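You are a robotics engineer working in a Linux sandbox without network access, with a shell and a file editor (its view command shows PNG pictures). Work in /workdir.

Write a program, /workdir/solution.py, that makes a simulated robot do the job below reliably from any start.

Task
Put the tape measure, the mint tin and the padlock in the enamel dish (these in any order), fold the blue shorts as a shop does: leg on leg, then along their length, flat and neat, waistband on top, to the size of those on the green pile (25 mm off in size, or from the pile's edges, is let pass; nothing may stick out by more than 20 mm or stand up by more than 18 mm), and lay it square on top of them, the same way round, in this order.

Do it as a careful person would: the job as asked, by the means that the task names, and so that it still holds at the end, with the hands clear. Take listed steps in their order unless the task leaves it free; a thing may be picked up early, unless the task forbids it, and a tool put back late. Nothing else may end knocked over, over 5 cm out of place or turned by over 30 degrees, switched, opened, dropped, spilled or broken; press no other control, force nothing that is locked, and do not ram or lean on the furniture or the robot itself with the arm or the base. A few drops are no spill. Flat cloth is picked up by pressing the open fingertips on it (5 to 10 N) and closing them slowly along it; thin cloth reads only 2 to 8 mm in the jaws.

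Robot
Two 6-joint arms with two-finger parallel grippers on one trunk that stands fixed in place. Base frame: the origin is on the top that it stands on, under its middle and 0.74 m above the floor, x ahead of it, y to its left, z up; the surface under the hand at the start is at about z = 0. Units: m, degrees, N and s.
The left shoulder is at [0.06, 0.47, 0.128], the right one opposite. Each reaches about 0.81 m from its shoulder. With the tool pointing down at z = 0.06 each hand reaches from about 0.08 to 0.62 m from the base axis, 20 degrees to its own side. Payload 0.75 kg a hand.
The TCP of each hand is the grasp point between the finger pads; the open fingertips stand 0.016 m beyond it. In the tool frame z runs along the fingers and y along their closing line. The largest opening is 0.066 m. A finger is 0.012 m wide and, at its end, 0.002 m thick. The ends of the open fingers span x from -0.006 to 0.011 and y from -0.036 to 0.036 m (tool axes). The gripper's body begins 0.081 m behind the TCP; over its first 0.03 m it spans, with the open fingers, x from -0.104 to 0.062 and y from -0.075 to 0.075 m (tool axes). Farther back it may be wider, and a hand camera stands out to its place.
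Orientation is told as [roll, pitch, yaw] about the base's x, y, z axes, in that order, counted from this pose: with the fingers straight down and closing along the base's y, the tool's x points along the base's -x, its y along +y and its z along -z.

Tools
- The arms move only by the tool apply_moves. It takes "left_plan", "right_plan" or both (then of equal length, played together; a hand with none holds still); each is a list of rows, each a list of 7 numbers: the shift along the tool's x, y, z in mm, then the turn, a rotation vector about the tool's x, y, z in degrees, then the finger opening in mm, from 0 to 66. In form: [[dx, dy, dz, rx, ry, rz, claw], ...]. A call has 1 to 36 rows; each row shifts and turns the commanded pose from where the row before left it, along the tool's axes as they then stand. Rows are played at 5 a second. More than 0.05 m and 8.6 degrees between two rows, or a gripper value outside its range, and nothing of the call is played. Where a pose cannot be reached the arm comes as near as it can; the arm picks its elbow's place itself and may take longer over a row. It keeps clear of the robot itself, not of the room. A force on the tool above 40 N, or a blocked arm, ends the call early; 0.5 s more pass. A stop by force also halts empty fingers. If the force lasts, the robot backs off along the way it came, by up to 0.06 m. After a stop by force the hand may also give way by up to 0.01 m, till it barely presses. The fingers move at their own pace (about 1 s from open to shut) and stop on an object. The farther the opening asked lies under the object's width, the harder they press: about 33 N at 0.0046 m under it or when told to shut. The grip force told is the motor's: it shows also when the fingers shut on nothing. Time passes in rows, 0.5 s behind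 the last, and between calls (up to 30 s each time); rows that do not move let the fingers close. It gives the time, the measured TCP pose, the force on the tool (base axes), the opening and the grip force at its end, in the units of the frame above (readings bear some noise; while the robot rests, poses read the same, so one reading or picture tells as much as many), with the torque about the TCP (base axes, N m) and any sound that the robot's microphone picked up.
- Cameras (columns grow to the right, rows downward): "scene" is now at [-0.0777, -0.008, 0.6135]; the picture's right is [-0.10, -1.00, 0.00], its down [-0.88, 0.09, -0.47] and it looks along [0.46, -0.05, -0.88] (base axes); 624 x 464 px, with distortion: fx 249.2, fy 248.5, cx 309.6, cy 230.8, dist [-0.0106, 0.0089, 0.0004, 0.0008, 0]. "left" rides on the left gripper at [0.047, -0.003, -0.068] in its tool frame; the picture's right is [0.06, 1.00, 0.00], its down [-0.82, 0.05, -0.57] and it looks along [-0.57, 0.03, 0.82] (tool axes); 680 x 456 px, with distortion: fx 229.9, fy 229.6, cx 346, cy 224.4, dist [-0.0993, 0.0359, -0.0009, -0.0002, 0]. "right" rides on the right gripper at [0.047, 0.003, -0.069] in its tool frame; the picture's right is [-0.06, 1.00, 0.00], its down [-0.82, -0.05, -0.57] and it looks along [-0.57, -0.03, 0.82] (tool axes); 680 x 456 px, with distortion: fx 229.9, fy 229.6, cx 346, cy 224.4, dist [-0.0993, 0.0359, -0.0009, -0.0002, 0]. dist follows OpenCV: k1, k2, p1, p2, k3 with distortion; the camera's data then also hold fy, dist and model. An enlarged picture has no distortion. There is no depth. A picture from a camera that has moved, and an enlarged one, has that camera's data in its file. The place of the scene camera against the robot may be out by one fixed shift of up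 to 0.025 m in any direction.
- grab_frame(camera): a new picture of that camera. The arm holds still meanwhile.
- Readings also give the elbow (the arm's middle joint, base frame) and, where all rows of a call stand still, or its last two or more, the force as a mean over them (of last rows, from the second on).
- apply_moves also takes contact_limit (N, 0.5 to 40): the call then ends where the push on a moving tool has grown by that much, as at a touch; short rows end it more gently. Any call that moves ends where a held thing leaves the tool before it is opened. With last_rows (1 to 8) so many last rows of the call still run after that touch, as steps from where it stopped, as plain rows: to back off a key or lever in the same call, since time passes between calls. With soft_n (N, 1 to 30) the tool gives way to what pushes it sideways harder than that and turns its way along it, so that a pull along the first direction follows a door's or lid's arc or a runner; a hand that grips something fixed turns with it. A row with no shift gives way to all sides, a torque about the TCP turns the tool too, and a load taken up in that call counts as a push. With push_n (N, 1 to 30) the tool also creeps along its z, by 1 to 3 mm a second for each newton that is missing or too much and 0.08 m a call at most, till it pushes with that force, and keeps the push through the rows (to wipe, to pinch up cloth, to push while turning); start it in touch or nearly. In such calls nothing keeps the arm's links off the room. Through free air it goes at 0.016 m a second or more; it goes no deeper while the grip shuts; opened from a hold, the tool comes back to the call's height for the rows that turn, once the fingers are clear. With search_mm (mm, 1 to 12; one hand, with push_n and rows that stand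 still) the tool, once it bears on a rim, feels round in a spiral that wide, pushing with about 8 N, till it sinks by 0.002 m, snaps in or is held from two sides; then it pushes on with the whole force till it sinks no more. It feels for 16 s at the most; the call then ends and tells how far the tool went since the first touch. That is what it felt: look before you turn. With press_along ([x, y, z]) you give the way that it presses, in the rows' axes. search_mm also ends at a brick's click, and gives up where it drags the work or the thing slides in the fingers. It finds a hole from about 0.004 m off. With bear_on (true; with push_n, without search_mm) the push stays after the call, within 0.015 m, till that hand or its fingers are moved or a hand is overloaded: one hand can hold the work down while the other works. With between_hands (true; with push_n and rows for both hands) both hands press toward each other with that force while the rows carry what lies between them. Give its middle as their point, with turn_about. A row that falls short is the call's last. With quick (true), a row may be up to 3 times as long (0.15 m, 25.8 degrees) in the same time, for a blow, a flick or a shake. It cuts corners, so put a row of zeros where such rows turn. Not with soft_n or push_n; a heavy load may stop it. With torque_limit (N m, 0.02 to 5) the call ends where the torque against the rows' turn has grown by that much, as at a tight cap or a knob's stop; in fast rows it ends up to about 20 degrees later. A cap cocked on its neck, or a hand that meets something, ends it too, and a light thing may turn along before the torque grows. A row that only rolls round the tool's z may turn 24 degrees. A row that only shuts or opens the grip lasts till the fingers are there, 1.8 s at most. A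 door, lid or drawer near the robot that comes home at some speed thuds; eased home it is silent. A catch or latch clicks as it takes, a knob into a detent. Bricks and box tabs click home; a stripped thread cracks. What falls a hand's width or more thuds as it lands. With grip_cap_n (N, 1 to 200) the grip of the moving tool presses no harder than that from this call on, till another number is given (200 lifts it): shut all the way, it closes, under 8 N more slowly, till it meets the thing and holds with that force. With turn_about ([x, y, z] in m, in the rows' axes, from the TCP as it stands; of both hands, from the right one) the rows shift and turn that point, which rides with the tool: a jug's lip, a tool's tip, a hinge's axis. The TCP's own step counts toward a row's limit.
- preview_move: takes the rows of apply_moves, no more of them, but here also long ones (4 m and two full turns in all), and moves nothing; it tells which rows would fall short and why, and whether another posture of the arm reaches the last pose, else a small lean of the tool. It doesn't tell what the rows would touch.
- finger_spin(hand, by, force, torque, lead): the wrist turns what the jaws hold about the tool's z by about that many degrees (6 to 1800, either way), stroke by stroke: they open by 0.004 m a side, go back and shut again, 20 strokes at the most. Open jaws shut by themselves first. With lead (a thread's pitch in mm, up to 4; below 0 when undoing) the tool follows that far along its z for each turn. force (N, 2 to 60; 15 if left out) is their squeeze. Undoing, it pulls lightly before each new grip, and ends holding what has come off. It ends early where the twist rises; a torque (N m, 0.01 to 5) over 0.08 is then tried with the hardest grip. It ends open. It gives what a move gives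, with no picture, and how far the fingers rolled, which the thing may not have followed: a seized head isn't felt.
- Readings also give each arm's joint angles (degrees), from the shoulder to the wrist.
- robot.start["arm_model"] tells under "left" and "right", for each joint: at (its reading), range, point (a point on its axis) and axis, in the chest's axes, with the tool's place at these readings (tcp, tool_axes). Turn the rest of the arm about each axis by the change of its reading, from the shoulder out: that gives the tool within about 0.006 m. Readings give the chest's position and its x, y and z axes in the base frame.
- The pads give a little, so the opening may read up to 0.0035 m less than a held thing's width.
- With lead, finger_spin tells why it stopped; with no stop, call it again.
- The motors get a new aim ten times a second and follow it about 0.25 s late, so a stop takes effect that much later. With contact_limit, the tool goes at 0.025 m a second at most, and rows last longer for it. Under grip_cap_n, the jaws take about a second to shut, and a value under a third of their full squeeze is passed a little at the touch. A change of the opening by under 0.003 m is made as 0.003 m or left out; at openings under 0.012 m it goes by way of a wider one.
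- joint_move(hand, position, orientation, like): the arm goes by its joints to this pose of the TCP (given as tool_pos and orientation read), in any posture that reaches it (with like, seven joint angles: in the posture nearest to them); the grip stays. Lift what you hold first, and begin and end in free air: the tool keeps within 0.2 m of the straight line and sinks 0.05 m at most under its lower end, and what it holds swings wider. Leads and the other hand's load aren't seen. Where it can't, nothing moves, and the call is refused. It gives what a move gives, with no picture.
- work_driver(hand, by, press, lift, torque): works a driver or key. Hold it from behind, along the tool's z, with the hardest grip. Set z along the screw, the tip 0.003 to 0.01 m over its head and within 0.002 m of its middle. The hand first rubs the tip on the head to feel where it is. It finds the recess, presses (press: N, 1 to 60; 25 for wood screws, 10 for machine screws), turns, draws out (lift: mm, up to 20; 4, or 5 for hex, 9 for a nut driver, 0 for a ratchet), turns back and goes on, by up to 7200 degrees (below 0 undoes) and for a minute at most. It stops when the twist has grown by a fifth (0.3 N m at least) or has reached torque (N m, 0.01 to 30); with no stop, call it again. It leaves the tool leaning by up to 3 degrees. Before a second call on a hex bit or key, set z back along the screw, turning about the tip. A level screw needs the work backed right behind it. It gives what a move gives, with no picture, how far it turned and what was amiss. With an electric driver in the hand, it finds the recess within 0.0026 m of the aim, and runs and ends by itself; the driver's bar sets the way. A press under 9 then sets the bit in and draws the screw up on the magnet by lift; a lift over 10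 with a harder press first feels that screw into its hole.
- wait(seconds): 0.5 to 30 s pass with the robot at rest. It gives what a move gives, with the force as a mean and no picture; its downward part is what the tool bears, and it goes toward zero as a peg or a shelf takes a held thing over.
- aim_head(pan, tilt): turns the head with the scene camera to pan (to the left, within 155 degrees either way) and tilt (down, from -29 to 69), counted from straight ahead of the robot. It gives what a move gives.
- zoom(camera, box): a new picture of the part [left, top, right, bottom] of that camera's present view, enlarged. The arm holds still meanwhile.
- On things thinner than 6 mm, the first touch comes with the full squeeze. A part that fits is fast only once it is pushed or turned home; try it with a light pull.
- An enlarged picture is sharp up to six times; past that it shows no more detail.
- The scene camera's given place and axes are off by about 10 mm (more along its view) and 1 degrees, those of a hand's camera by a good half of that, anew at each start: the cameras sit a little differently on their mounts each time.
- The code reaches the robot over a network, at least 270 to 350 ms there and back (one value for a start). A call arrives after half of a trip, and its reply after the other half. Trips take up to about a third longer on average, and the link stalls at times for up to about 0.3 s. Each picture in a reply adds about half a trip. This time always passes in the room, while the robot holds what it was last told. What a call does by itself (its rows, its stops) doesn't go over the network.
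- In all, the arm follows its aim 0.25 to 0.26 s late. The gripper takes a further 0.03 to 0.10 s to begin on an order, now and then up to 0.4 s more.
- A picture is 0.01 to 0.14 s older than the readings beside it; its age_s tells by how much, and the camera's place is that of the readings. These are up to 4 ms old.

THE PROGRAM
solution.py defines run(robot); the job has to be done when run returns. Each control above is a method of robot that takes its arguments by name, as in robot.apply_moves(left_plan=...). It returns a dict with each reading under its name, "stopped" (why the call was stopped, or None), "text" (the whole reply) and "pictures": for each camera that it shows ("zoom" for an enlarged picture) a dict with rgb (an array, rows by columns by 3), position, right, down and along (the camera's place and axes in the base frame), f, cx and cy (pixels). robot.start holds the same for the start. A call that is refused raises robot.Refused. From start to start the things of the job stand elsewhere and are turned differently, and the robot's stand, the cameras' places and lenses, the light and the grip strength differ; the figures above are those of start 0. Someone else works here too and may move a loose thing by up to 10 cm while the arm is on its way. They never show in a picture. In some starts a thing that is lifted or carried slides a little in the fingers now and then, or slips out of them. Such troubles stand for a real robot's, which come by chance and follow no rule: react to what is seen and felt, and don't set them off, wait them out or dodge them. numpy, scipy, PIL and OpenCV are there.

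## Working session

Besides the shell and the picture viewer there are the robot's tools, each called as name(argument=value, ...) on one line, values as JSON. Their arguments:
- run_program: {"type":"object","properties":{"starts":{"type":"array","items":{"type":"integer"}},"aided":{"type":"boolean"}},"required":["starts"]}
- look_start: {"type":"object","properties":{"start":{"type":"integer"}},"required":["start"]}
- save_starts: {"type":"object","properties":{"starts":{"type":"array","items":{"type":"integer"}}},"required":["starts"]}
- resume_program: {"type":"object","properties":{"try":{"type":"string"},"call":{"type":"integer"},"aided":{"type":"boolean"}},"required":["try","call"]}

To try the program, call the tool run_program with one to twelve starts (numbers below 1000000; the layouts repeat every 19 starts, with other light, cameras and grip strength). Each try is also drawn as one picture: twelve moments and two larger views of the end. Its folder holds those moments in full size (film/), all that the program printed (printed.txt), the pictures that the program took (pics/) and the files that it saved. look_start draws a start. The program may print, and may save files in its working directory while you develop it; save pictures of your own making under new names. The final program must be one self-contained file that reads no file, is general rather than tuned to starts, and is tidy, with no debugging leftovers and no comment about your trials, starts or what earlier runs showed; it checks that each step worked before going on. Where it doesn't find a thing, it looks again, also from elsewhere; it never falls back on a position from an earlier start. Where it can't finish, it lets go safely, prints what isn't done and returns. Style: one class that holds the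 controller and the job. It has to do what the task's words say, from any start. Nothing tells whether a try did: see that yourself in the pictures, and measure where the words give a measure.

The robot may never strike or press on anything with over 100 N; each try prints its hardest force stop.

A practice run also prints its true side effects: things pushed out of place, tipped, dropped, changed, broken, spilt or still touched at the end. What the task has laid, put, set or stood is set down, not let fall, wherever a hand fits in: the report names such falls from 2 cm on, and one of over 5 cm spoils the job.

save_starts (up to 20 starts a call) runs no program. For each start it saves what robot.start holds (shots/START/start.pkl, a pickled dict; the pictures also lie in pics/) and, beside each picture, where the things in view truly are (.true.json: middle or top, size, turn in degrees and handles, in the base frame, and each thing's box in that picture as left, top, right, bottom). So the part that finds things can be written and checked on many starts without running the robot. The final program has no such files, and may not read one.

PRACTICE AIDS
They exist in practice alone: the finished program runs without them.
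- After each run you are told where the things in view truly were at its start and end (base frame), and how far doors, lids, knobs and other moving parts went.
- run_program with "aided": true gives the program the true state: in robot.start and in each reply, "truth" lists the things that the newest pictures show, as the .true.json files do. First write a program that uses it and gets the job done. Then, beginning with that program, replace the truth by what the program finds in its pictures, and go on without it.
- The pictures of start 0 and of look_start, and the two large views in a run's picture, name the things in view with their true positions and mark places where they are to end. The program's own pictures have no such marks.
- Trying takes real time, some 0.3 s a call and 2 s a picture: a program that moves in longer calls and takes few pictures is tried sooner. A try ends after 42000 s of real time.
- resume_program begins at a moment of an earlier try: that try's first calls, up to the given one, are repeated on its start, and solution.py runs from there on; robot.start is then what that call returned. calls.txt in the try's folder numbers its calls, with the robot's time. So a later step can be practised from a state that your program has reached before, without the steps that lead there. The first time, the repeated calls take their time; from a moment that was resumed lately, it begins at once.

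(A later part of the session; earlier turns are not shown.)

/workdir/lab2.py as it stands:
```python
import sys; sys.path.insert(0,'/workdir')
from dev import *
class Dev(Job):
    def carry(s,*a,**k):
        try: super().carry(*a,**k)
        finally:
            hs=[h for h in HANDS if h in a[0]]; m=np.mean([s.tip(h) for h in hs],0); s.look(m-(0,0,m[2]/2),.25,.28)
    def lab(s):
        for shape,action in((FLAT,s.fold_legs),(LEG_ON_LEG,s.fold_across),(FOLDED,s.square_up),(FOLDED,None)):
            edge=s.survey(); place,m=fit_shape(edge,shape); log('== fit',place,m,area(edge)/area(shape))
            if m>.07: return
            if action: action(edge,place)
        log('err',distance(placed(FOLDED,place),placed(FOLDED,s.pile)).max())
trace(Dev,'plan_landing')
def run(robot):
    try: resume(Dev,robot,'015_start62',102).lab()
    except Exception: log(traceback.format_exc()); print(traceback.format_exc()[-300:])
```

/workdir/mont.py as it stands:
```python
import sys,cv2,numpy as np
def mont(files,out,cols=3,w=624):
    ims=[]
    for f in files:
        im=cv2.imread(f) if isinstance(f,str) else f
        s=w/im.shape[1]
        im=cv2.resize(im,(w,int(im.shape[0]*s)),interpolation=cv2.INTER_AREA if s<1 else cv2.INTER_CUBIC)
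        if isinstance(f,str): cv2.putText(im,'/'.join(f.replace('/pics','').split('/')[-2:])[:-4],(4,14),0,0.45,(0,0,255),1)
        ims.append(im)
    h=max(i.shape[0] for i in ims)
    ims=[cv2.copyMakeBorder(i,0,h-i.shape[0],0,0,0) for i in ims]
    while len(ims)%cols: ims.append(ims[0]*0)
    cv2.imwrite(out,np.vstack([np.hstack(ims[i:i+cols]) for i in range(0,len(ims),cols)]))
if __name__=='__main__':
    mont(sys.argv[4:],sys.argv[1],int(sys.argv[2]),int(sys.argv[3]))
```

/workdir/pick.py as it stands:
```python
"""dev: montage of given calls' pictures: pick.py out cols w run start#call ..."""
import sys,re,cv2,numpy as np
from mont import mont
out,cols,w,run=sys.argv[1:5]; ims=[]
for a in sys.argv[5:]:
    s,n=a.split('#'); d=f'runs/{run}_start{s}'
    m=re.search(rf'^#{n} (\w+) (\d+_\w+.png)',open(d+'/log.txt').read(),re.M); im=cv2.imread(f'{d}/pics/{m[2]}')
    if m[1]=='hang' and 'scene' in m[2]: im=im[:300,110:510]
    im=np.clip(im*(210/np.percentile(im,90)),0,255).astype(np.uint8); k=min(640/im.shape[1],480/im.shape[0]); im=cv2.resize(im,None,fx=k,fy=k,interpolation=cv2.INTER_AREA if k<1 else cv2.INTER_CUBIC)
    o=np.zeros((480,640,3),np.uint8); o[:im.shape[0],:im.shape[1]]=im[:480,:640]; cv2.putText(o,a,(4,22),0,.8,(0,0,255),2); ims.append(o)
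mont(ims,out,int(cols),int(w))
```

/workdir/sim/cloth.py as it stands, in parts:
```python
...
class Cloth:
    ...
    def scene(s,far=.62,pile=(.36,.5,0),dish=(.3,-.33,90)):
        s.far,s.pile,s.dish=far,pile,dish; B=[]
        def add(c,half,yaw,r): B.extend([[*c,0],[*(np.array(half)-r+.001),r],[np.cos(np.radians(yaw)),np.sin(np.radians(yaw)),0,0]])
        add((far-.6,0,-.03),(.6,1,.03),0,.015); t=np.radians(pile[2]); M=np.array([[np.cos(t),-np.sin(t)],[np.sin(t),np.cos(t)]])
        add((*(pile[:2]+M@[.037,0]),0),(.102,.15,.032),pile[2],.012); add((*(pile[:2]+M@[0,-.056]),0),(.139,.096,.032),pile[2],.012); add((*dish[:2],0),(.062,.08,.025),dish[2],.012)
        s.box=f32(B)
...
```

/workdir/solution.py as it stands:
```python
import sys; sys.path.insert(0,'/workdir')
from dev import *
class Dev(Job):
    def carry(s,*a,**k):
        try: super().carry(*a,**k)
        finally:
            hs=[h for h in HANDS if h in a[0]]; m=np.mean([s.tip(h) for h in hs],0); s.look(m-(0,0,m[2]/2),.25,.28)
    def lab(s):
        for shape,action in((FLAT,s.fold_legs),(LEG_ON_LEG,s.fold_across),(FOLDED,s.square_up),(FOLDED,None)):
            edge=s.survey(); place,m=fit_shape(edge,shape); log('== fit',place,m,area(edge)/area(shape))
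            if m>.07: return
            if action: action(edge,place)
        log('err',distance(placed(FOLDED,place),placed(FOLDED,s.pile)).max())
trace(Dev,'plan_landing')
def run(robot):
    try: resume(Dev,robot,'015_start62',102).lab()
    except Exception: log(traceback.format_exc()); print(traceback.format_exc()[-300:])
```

```bash
cd /workdir && cat > show.sh <<'E'
# show.sh [DIR]: log and close-ups of a lab run
export OMP_NUM_THREADS=1; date; d=${1:-$(ls -d runs/0* | tail -1)}; r=${d#runs/}; s=${d##*start}
grep -vE "park|scene.png" $d/log.txt | sed -E 's/ +/ /g; s/array//g' | cut -c1-190
python pick.py v/a.png 4 480 ${r%%_*} $(grep -E "^#[0-9]+ \w+ [0-9]+_(zoom|left|right).png" $d/log.txt | sed -E "s/^#([0-9]+).*/$s#\1/")
E
sh show.sh
```

```text
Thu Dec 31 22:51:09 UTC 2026
#105 survey 134_zoom.png ([[0.555, -0.231, 0.007], [0.603, 0.345, 0.004], [0.125, 0.28, 0.012], [0.115, -0.082, 0.01]], [0.113, 0.105, 0.002], 0.94, 0.027)
== fit (([0.1092, 0.095 ]), -3.744253755616667) 0.014004950187380847 0.9562566601965404
#106 199.6|25 pinch l p=[ 0.363 -0.182 0.02 ] e=[-4. -4. 5.] F=[-3.7, 6.0, 8.7] w=38.1 
#106 199.6|25 pinch r p=[ 0.12 -0.069 0.017] e=[ 0. -0. -3.] F=[0.1, 0.2, 2.7] w=36.6 
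#107 201.5|49 pinch l p=[ 0.371 -0.176 0.02 ] e=[-5. -7. 5.] F=[2.0, -7.5, 8.4] w=4.0 
#108 203.9|82 pinch r p=[ 0.126 -0.059 0.015] e=[-1. -0. -5.] F=[-1.1, -4.7, 8.9] w=4.0 
#109 209.3|149 carry l p=[0.412 0.33 0.023] e=[-1. -3. -5.] F=[4.4, -1.9, -0.2] w=1.9 
#109 209.3|149 carry r p=[0.154 0.25 0.017] e=[ 7. -4. -8.] F=[-0.1, -4.5, 2.5] w=3.4 
#110 carry 140_zoom.png ([[0.61, 0.331, 0.009], [0.587, 0.357, 0.005], [0.115, 0.266, 0.012], [0.177, 0.245, 0.023]], [0.11, 0.125, 0.022], 0.49, 0.042)
#111 212.0|188 release l p=[0.409 0.357 0.031] e=[-1. -2. -7.] F=[4.2, -1.0, -1.0] w=22.0 
#111 212.0|188 release r p=[0.148 0.257 0.022] e=[ 6. -4. -12.] F=[-1.1, -8.8, 0.8] w=22.3 
#116 survey 147_zoom.png ([[0.612, 0.334, 0.009], [0.587, 0.36, 0.005], [0.115, 0.264, 0.012], [0.171, 0.287, 0.024]], [0.11, 0.122, 0.021], 0.5, 0.049)
== fit (([0.1085, 0.1051]), -5.594423114695886) 0.02337951073064908 0.998381897767617
 > plan_landing [] (([0.1899, 0.2694]), -16)
#117 225.2|240 pinch l p=[0.401 0.349 0.02 ] e=[-0. 4. -0.] F=[0.2, 0.0, 1.5] w=44.0 
#117 225.2|240 pinch r p=[0.36 0.09 0.024] e=[-6. 3. 8.] F=[-0.6, -1.5, 10.6] w=44.0 
#118 227.1|271 pinch l p=[0.399 0.34 0.018] e=[-1. 8. -3.] F=[-1.3, 3.1, 4.6] w=2.2 
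#119 229.6|329 pinch r p=[0.365 0.092 0.026] e=[ 0. 2. 10.] F=[0.7, 1.7, 9.5] w=5.6 
#120 233.3|441 carry l p=[0.304 0.346 0.348] e=[ 1. 2. -6.] F=[0.3, -0.1, -3.8] w=2.2 
#120 233.3|441 carry r p=[0.279 0.103 0.319] e=[ 2. 5. -32.] F=[0.2, -0.1, -3.9] w=3.4 
#121 carry 153_zoom.png ([[0.366, 0.339, 0.081], [0.334, 0.41, 0.19], [0.26, 0.255, 0.072], [0.235, 0.256, 0.122]], [0.254, 0.094, 0.092], 0.12, 0.353)
#122 238.9|598 carry l p=[0.514 0.446 0.058] e=[-7. 4. -2.] F=[-4.6, -0.5, 0.8] w=2.2 
#122 238.9|598 carry r p=[0.442 0.198 0.033] e=[ -7. -2. -19.] F=[-4.5, -3.4, 2.0] w=3.4 
#123 carry 155_zoom.png ([[0.356, 0.461, 0.052], [0.398, 0.521, 0.047], [0.241, 0.411, 0.01], [0.276, 0.408, 0.029]], [0.225, 0.25, 0.008], 0.29, 0.065)
#124 242.2|710 release l p=[0.522 0.464 0.068] e=[-5. -2. -2.] F=[-5.5, 0.0, 0.9] w=22.3 
#124 242.2|710 release r p=[0.435 0.175 0.031] e=[ -7. -1. -32.] F=[3.7, 4.2, -4.1] w=22.3 
#129 survey 162_zoom.png ([[0.356, 0.462, 0.051], [0.398, 0.521, 0.047], [0.24, 0.411, 0.01], [0.276, 0.408, 0.029]], [0.225, 0.25, 0.008], 0.29, 0.062)
== fit (([0.2281, 0.2463]), -10.750773588353788) 0.0388669826257245 1.0088688094393103
#130 252.6|783 pinch l p=[0.398 0.525 0.053] e=[-2. 2. -0.] F=[0.6, -0.6, 1.2] w=44.3 
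#131 254.5|847 pinch l p=[0.397 0.522 0.047] e=[ 0. 10. -6.] F=[4.1, 6.0, 6.0] w=0.0 
#132 257.8|929 pinch l p=[0.406 0.519 0.057] e=[-1. -1. 4.] F=[0.4, 0.7, 0.6] w=49.9 
#133 259.6|992 pinch l p=[0.404 0.512 0.05 ] e=[ 1. 5. -3.] F=[4.0, 3.3, 6.4] w=2.2 
#134 264.1|1144 carry l p=[0.298 0.72 0.061] e=[ 0. -12. -0.] F=[-1.5, -4.5, 0.3] w=1.9 
#135 carry 169_zoom.png ([[0.356, 0.475, 0.033], [0.292, 0.717, 0.044], [0.203, 0.423, 0.007], [0.245, 0.437, 0.061]], [0.266, 0.278, 0.014], 0.33, 0.076)
#136 267.1|1229 release l p=[0.294 0.747 0.071] e=[ -1. -10. -0.] F=[-1.3, -4.2, -0.3] w=22.0 
#140 survey 174_zoom.png ([[0.356, 0.475, 0.033], [0.294, 0.711, 0.036], [0.202, 0.424, 0.008], [0.245, 0.435, 0.06]], [0.266, 0.277, 0.013], 0.33, 0.076)
== fit (([0.2787, 0.2618]), 23.929383885825764) 0.08339221698015181 1.1087889883472593
```

View /workdir/v/a.png

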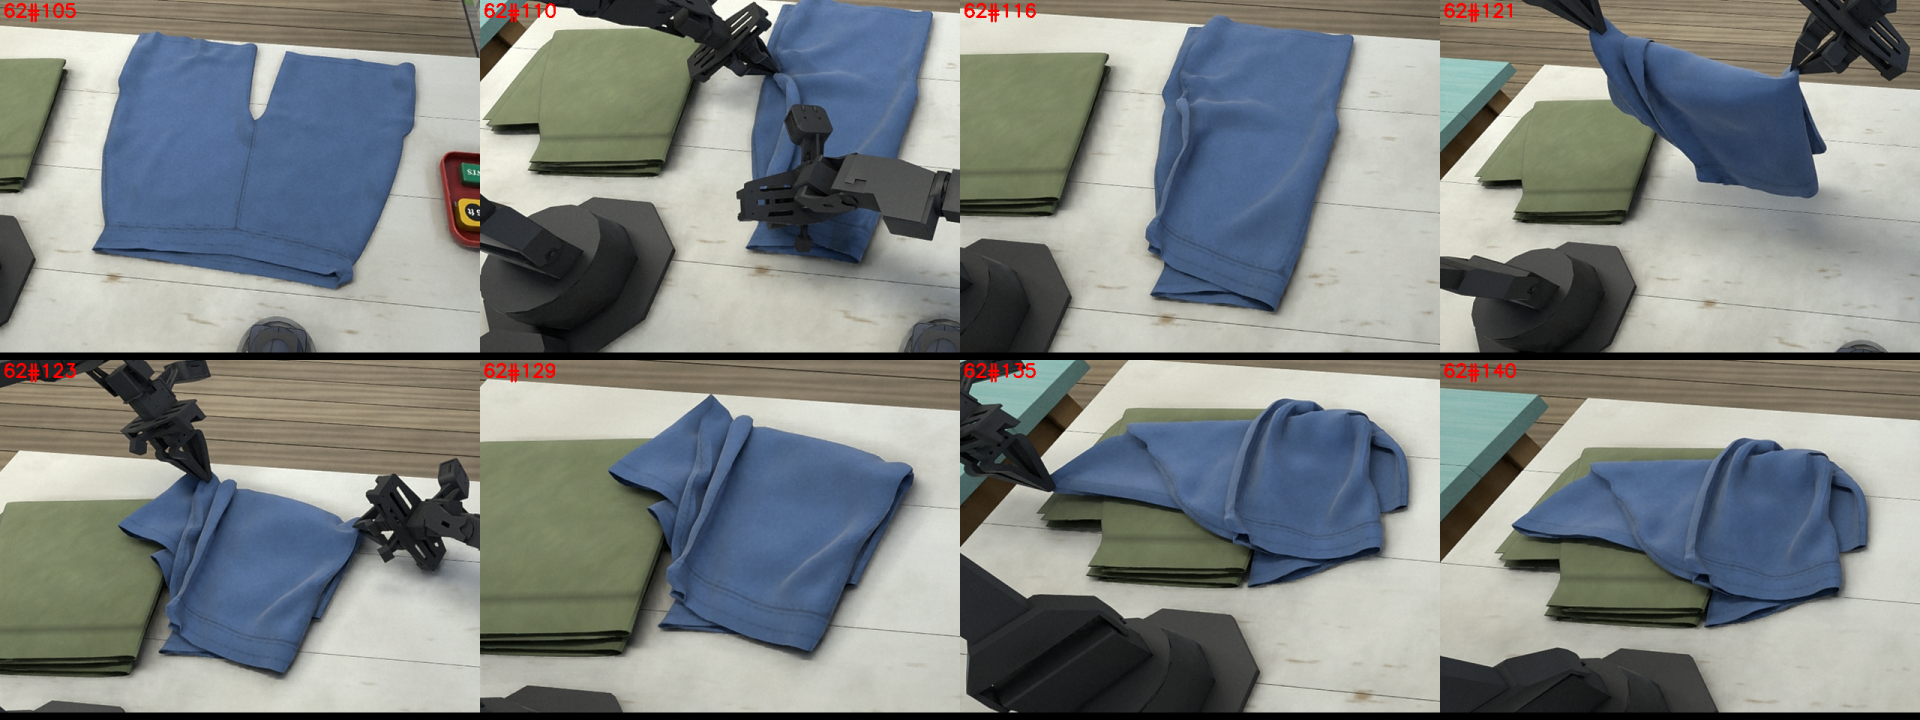

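```bash
cd /workdir && wc -l src/*.py lab2.py dev.py
```

```text
  210 src/10_head.py
  223 src/20_ctrl.py
  160 src/30_things.py
  486 src/40_cloth.py
    3 src/90_run.py
   17 lab2.py
   52 dev.py
 1151 total
```

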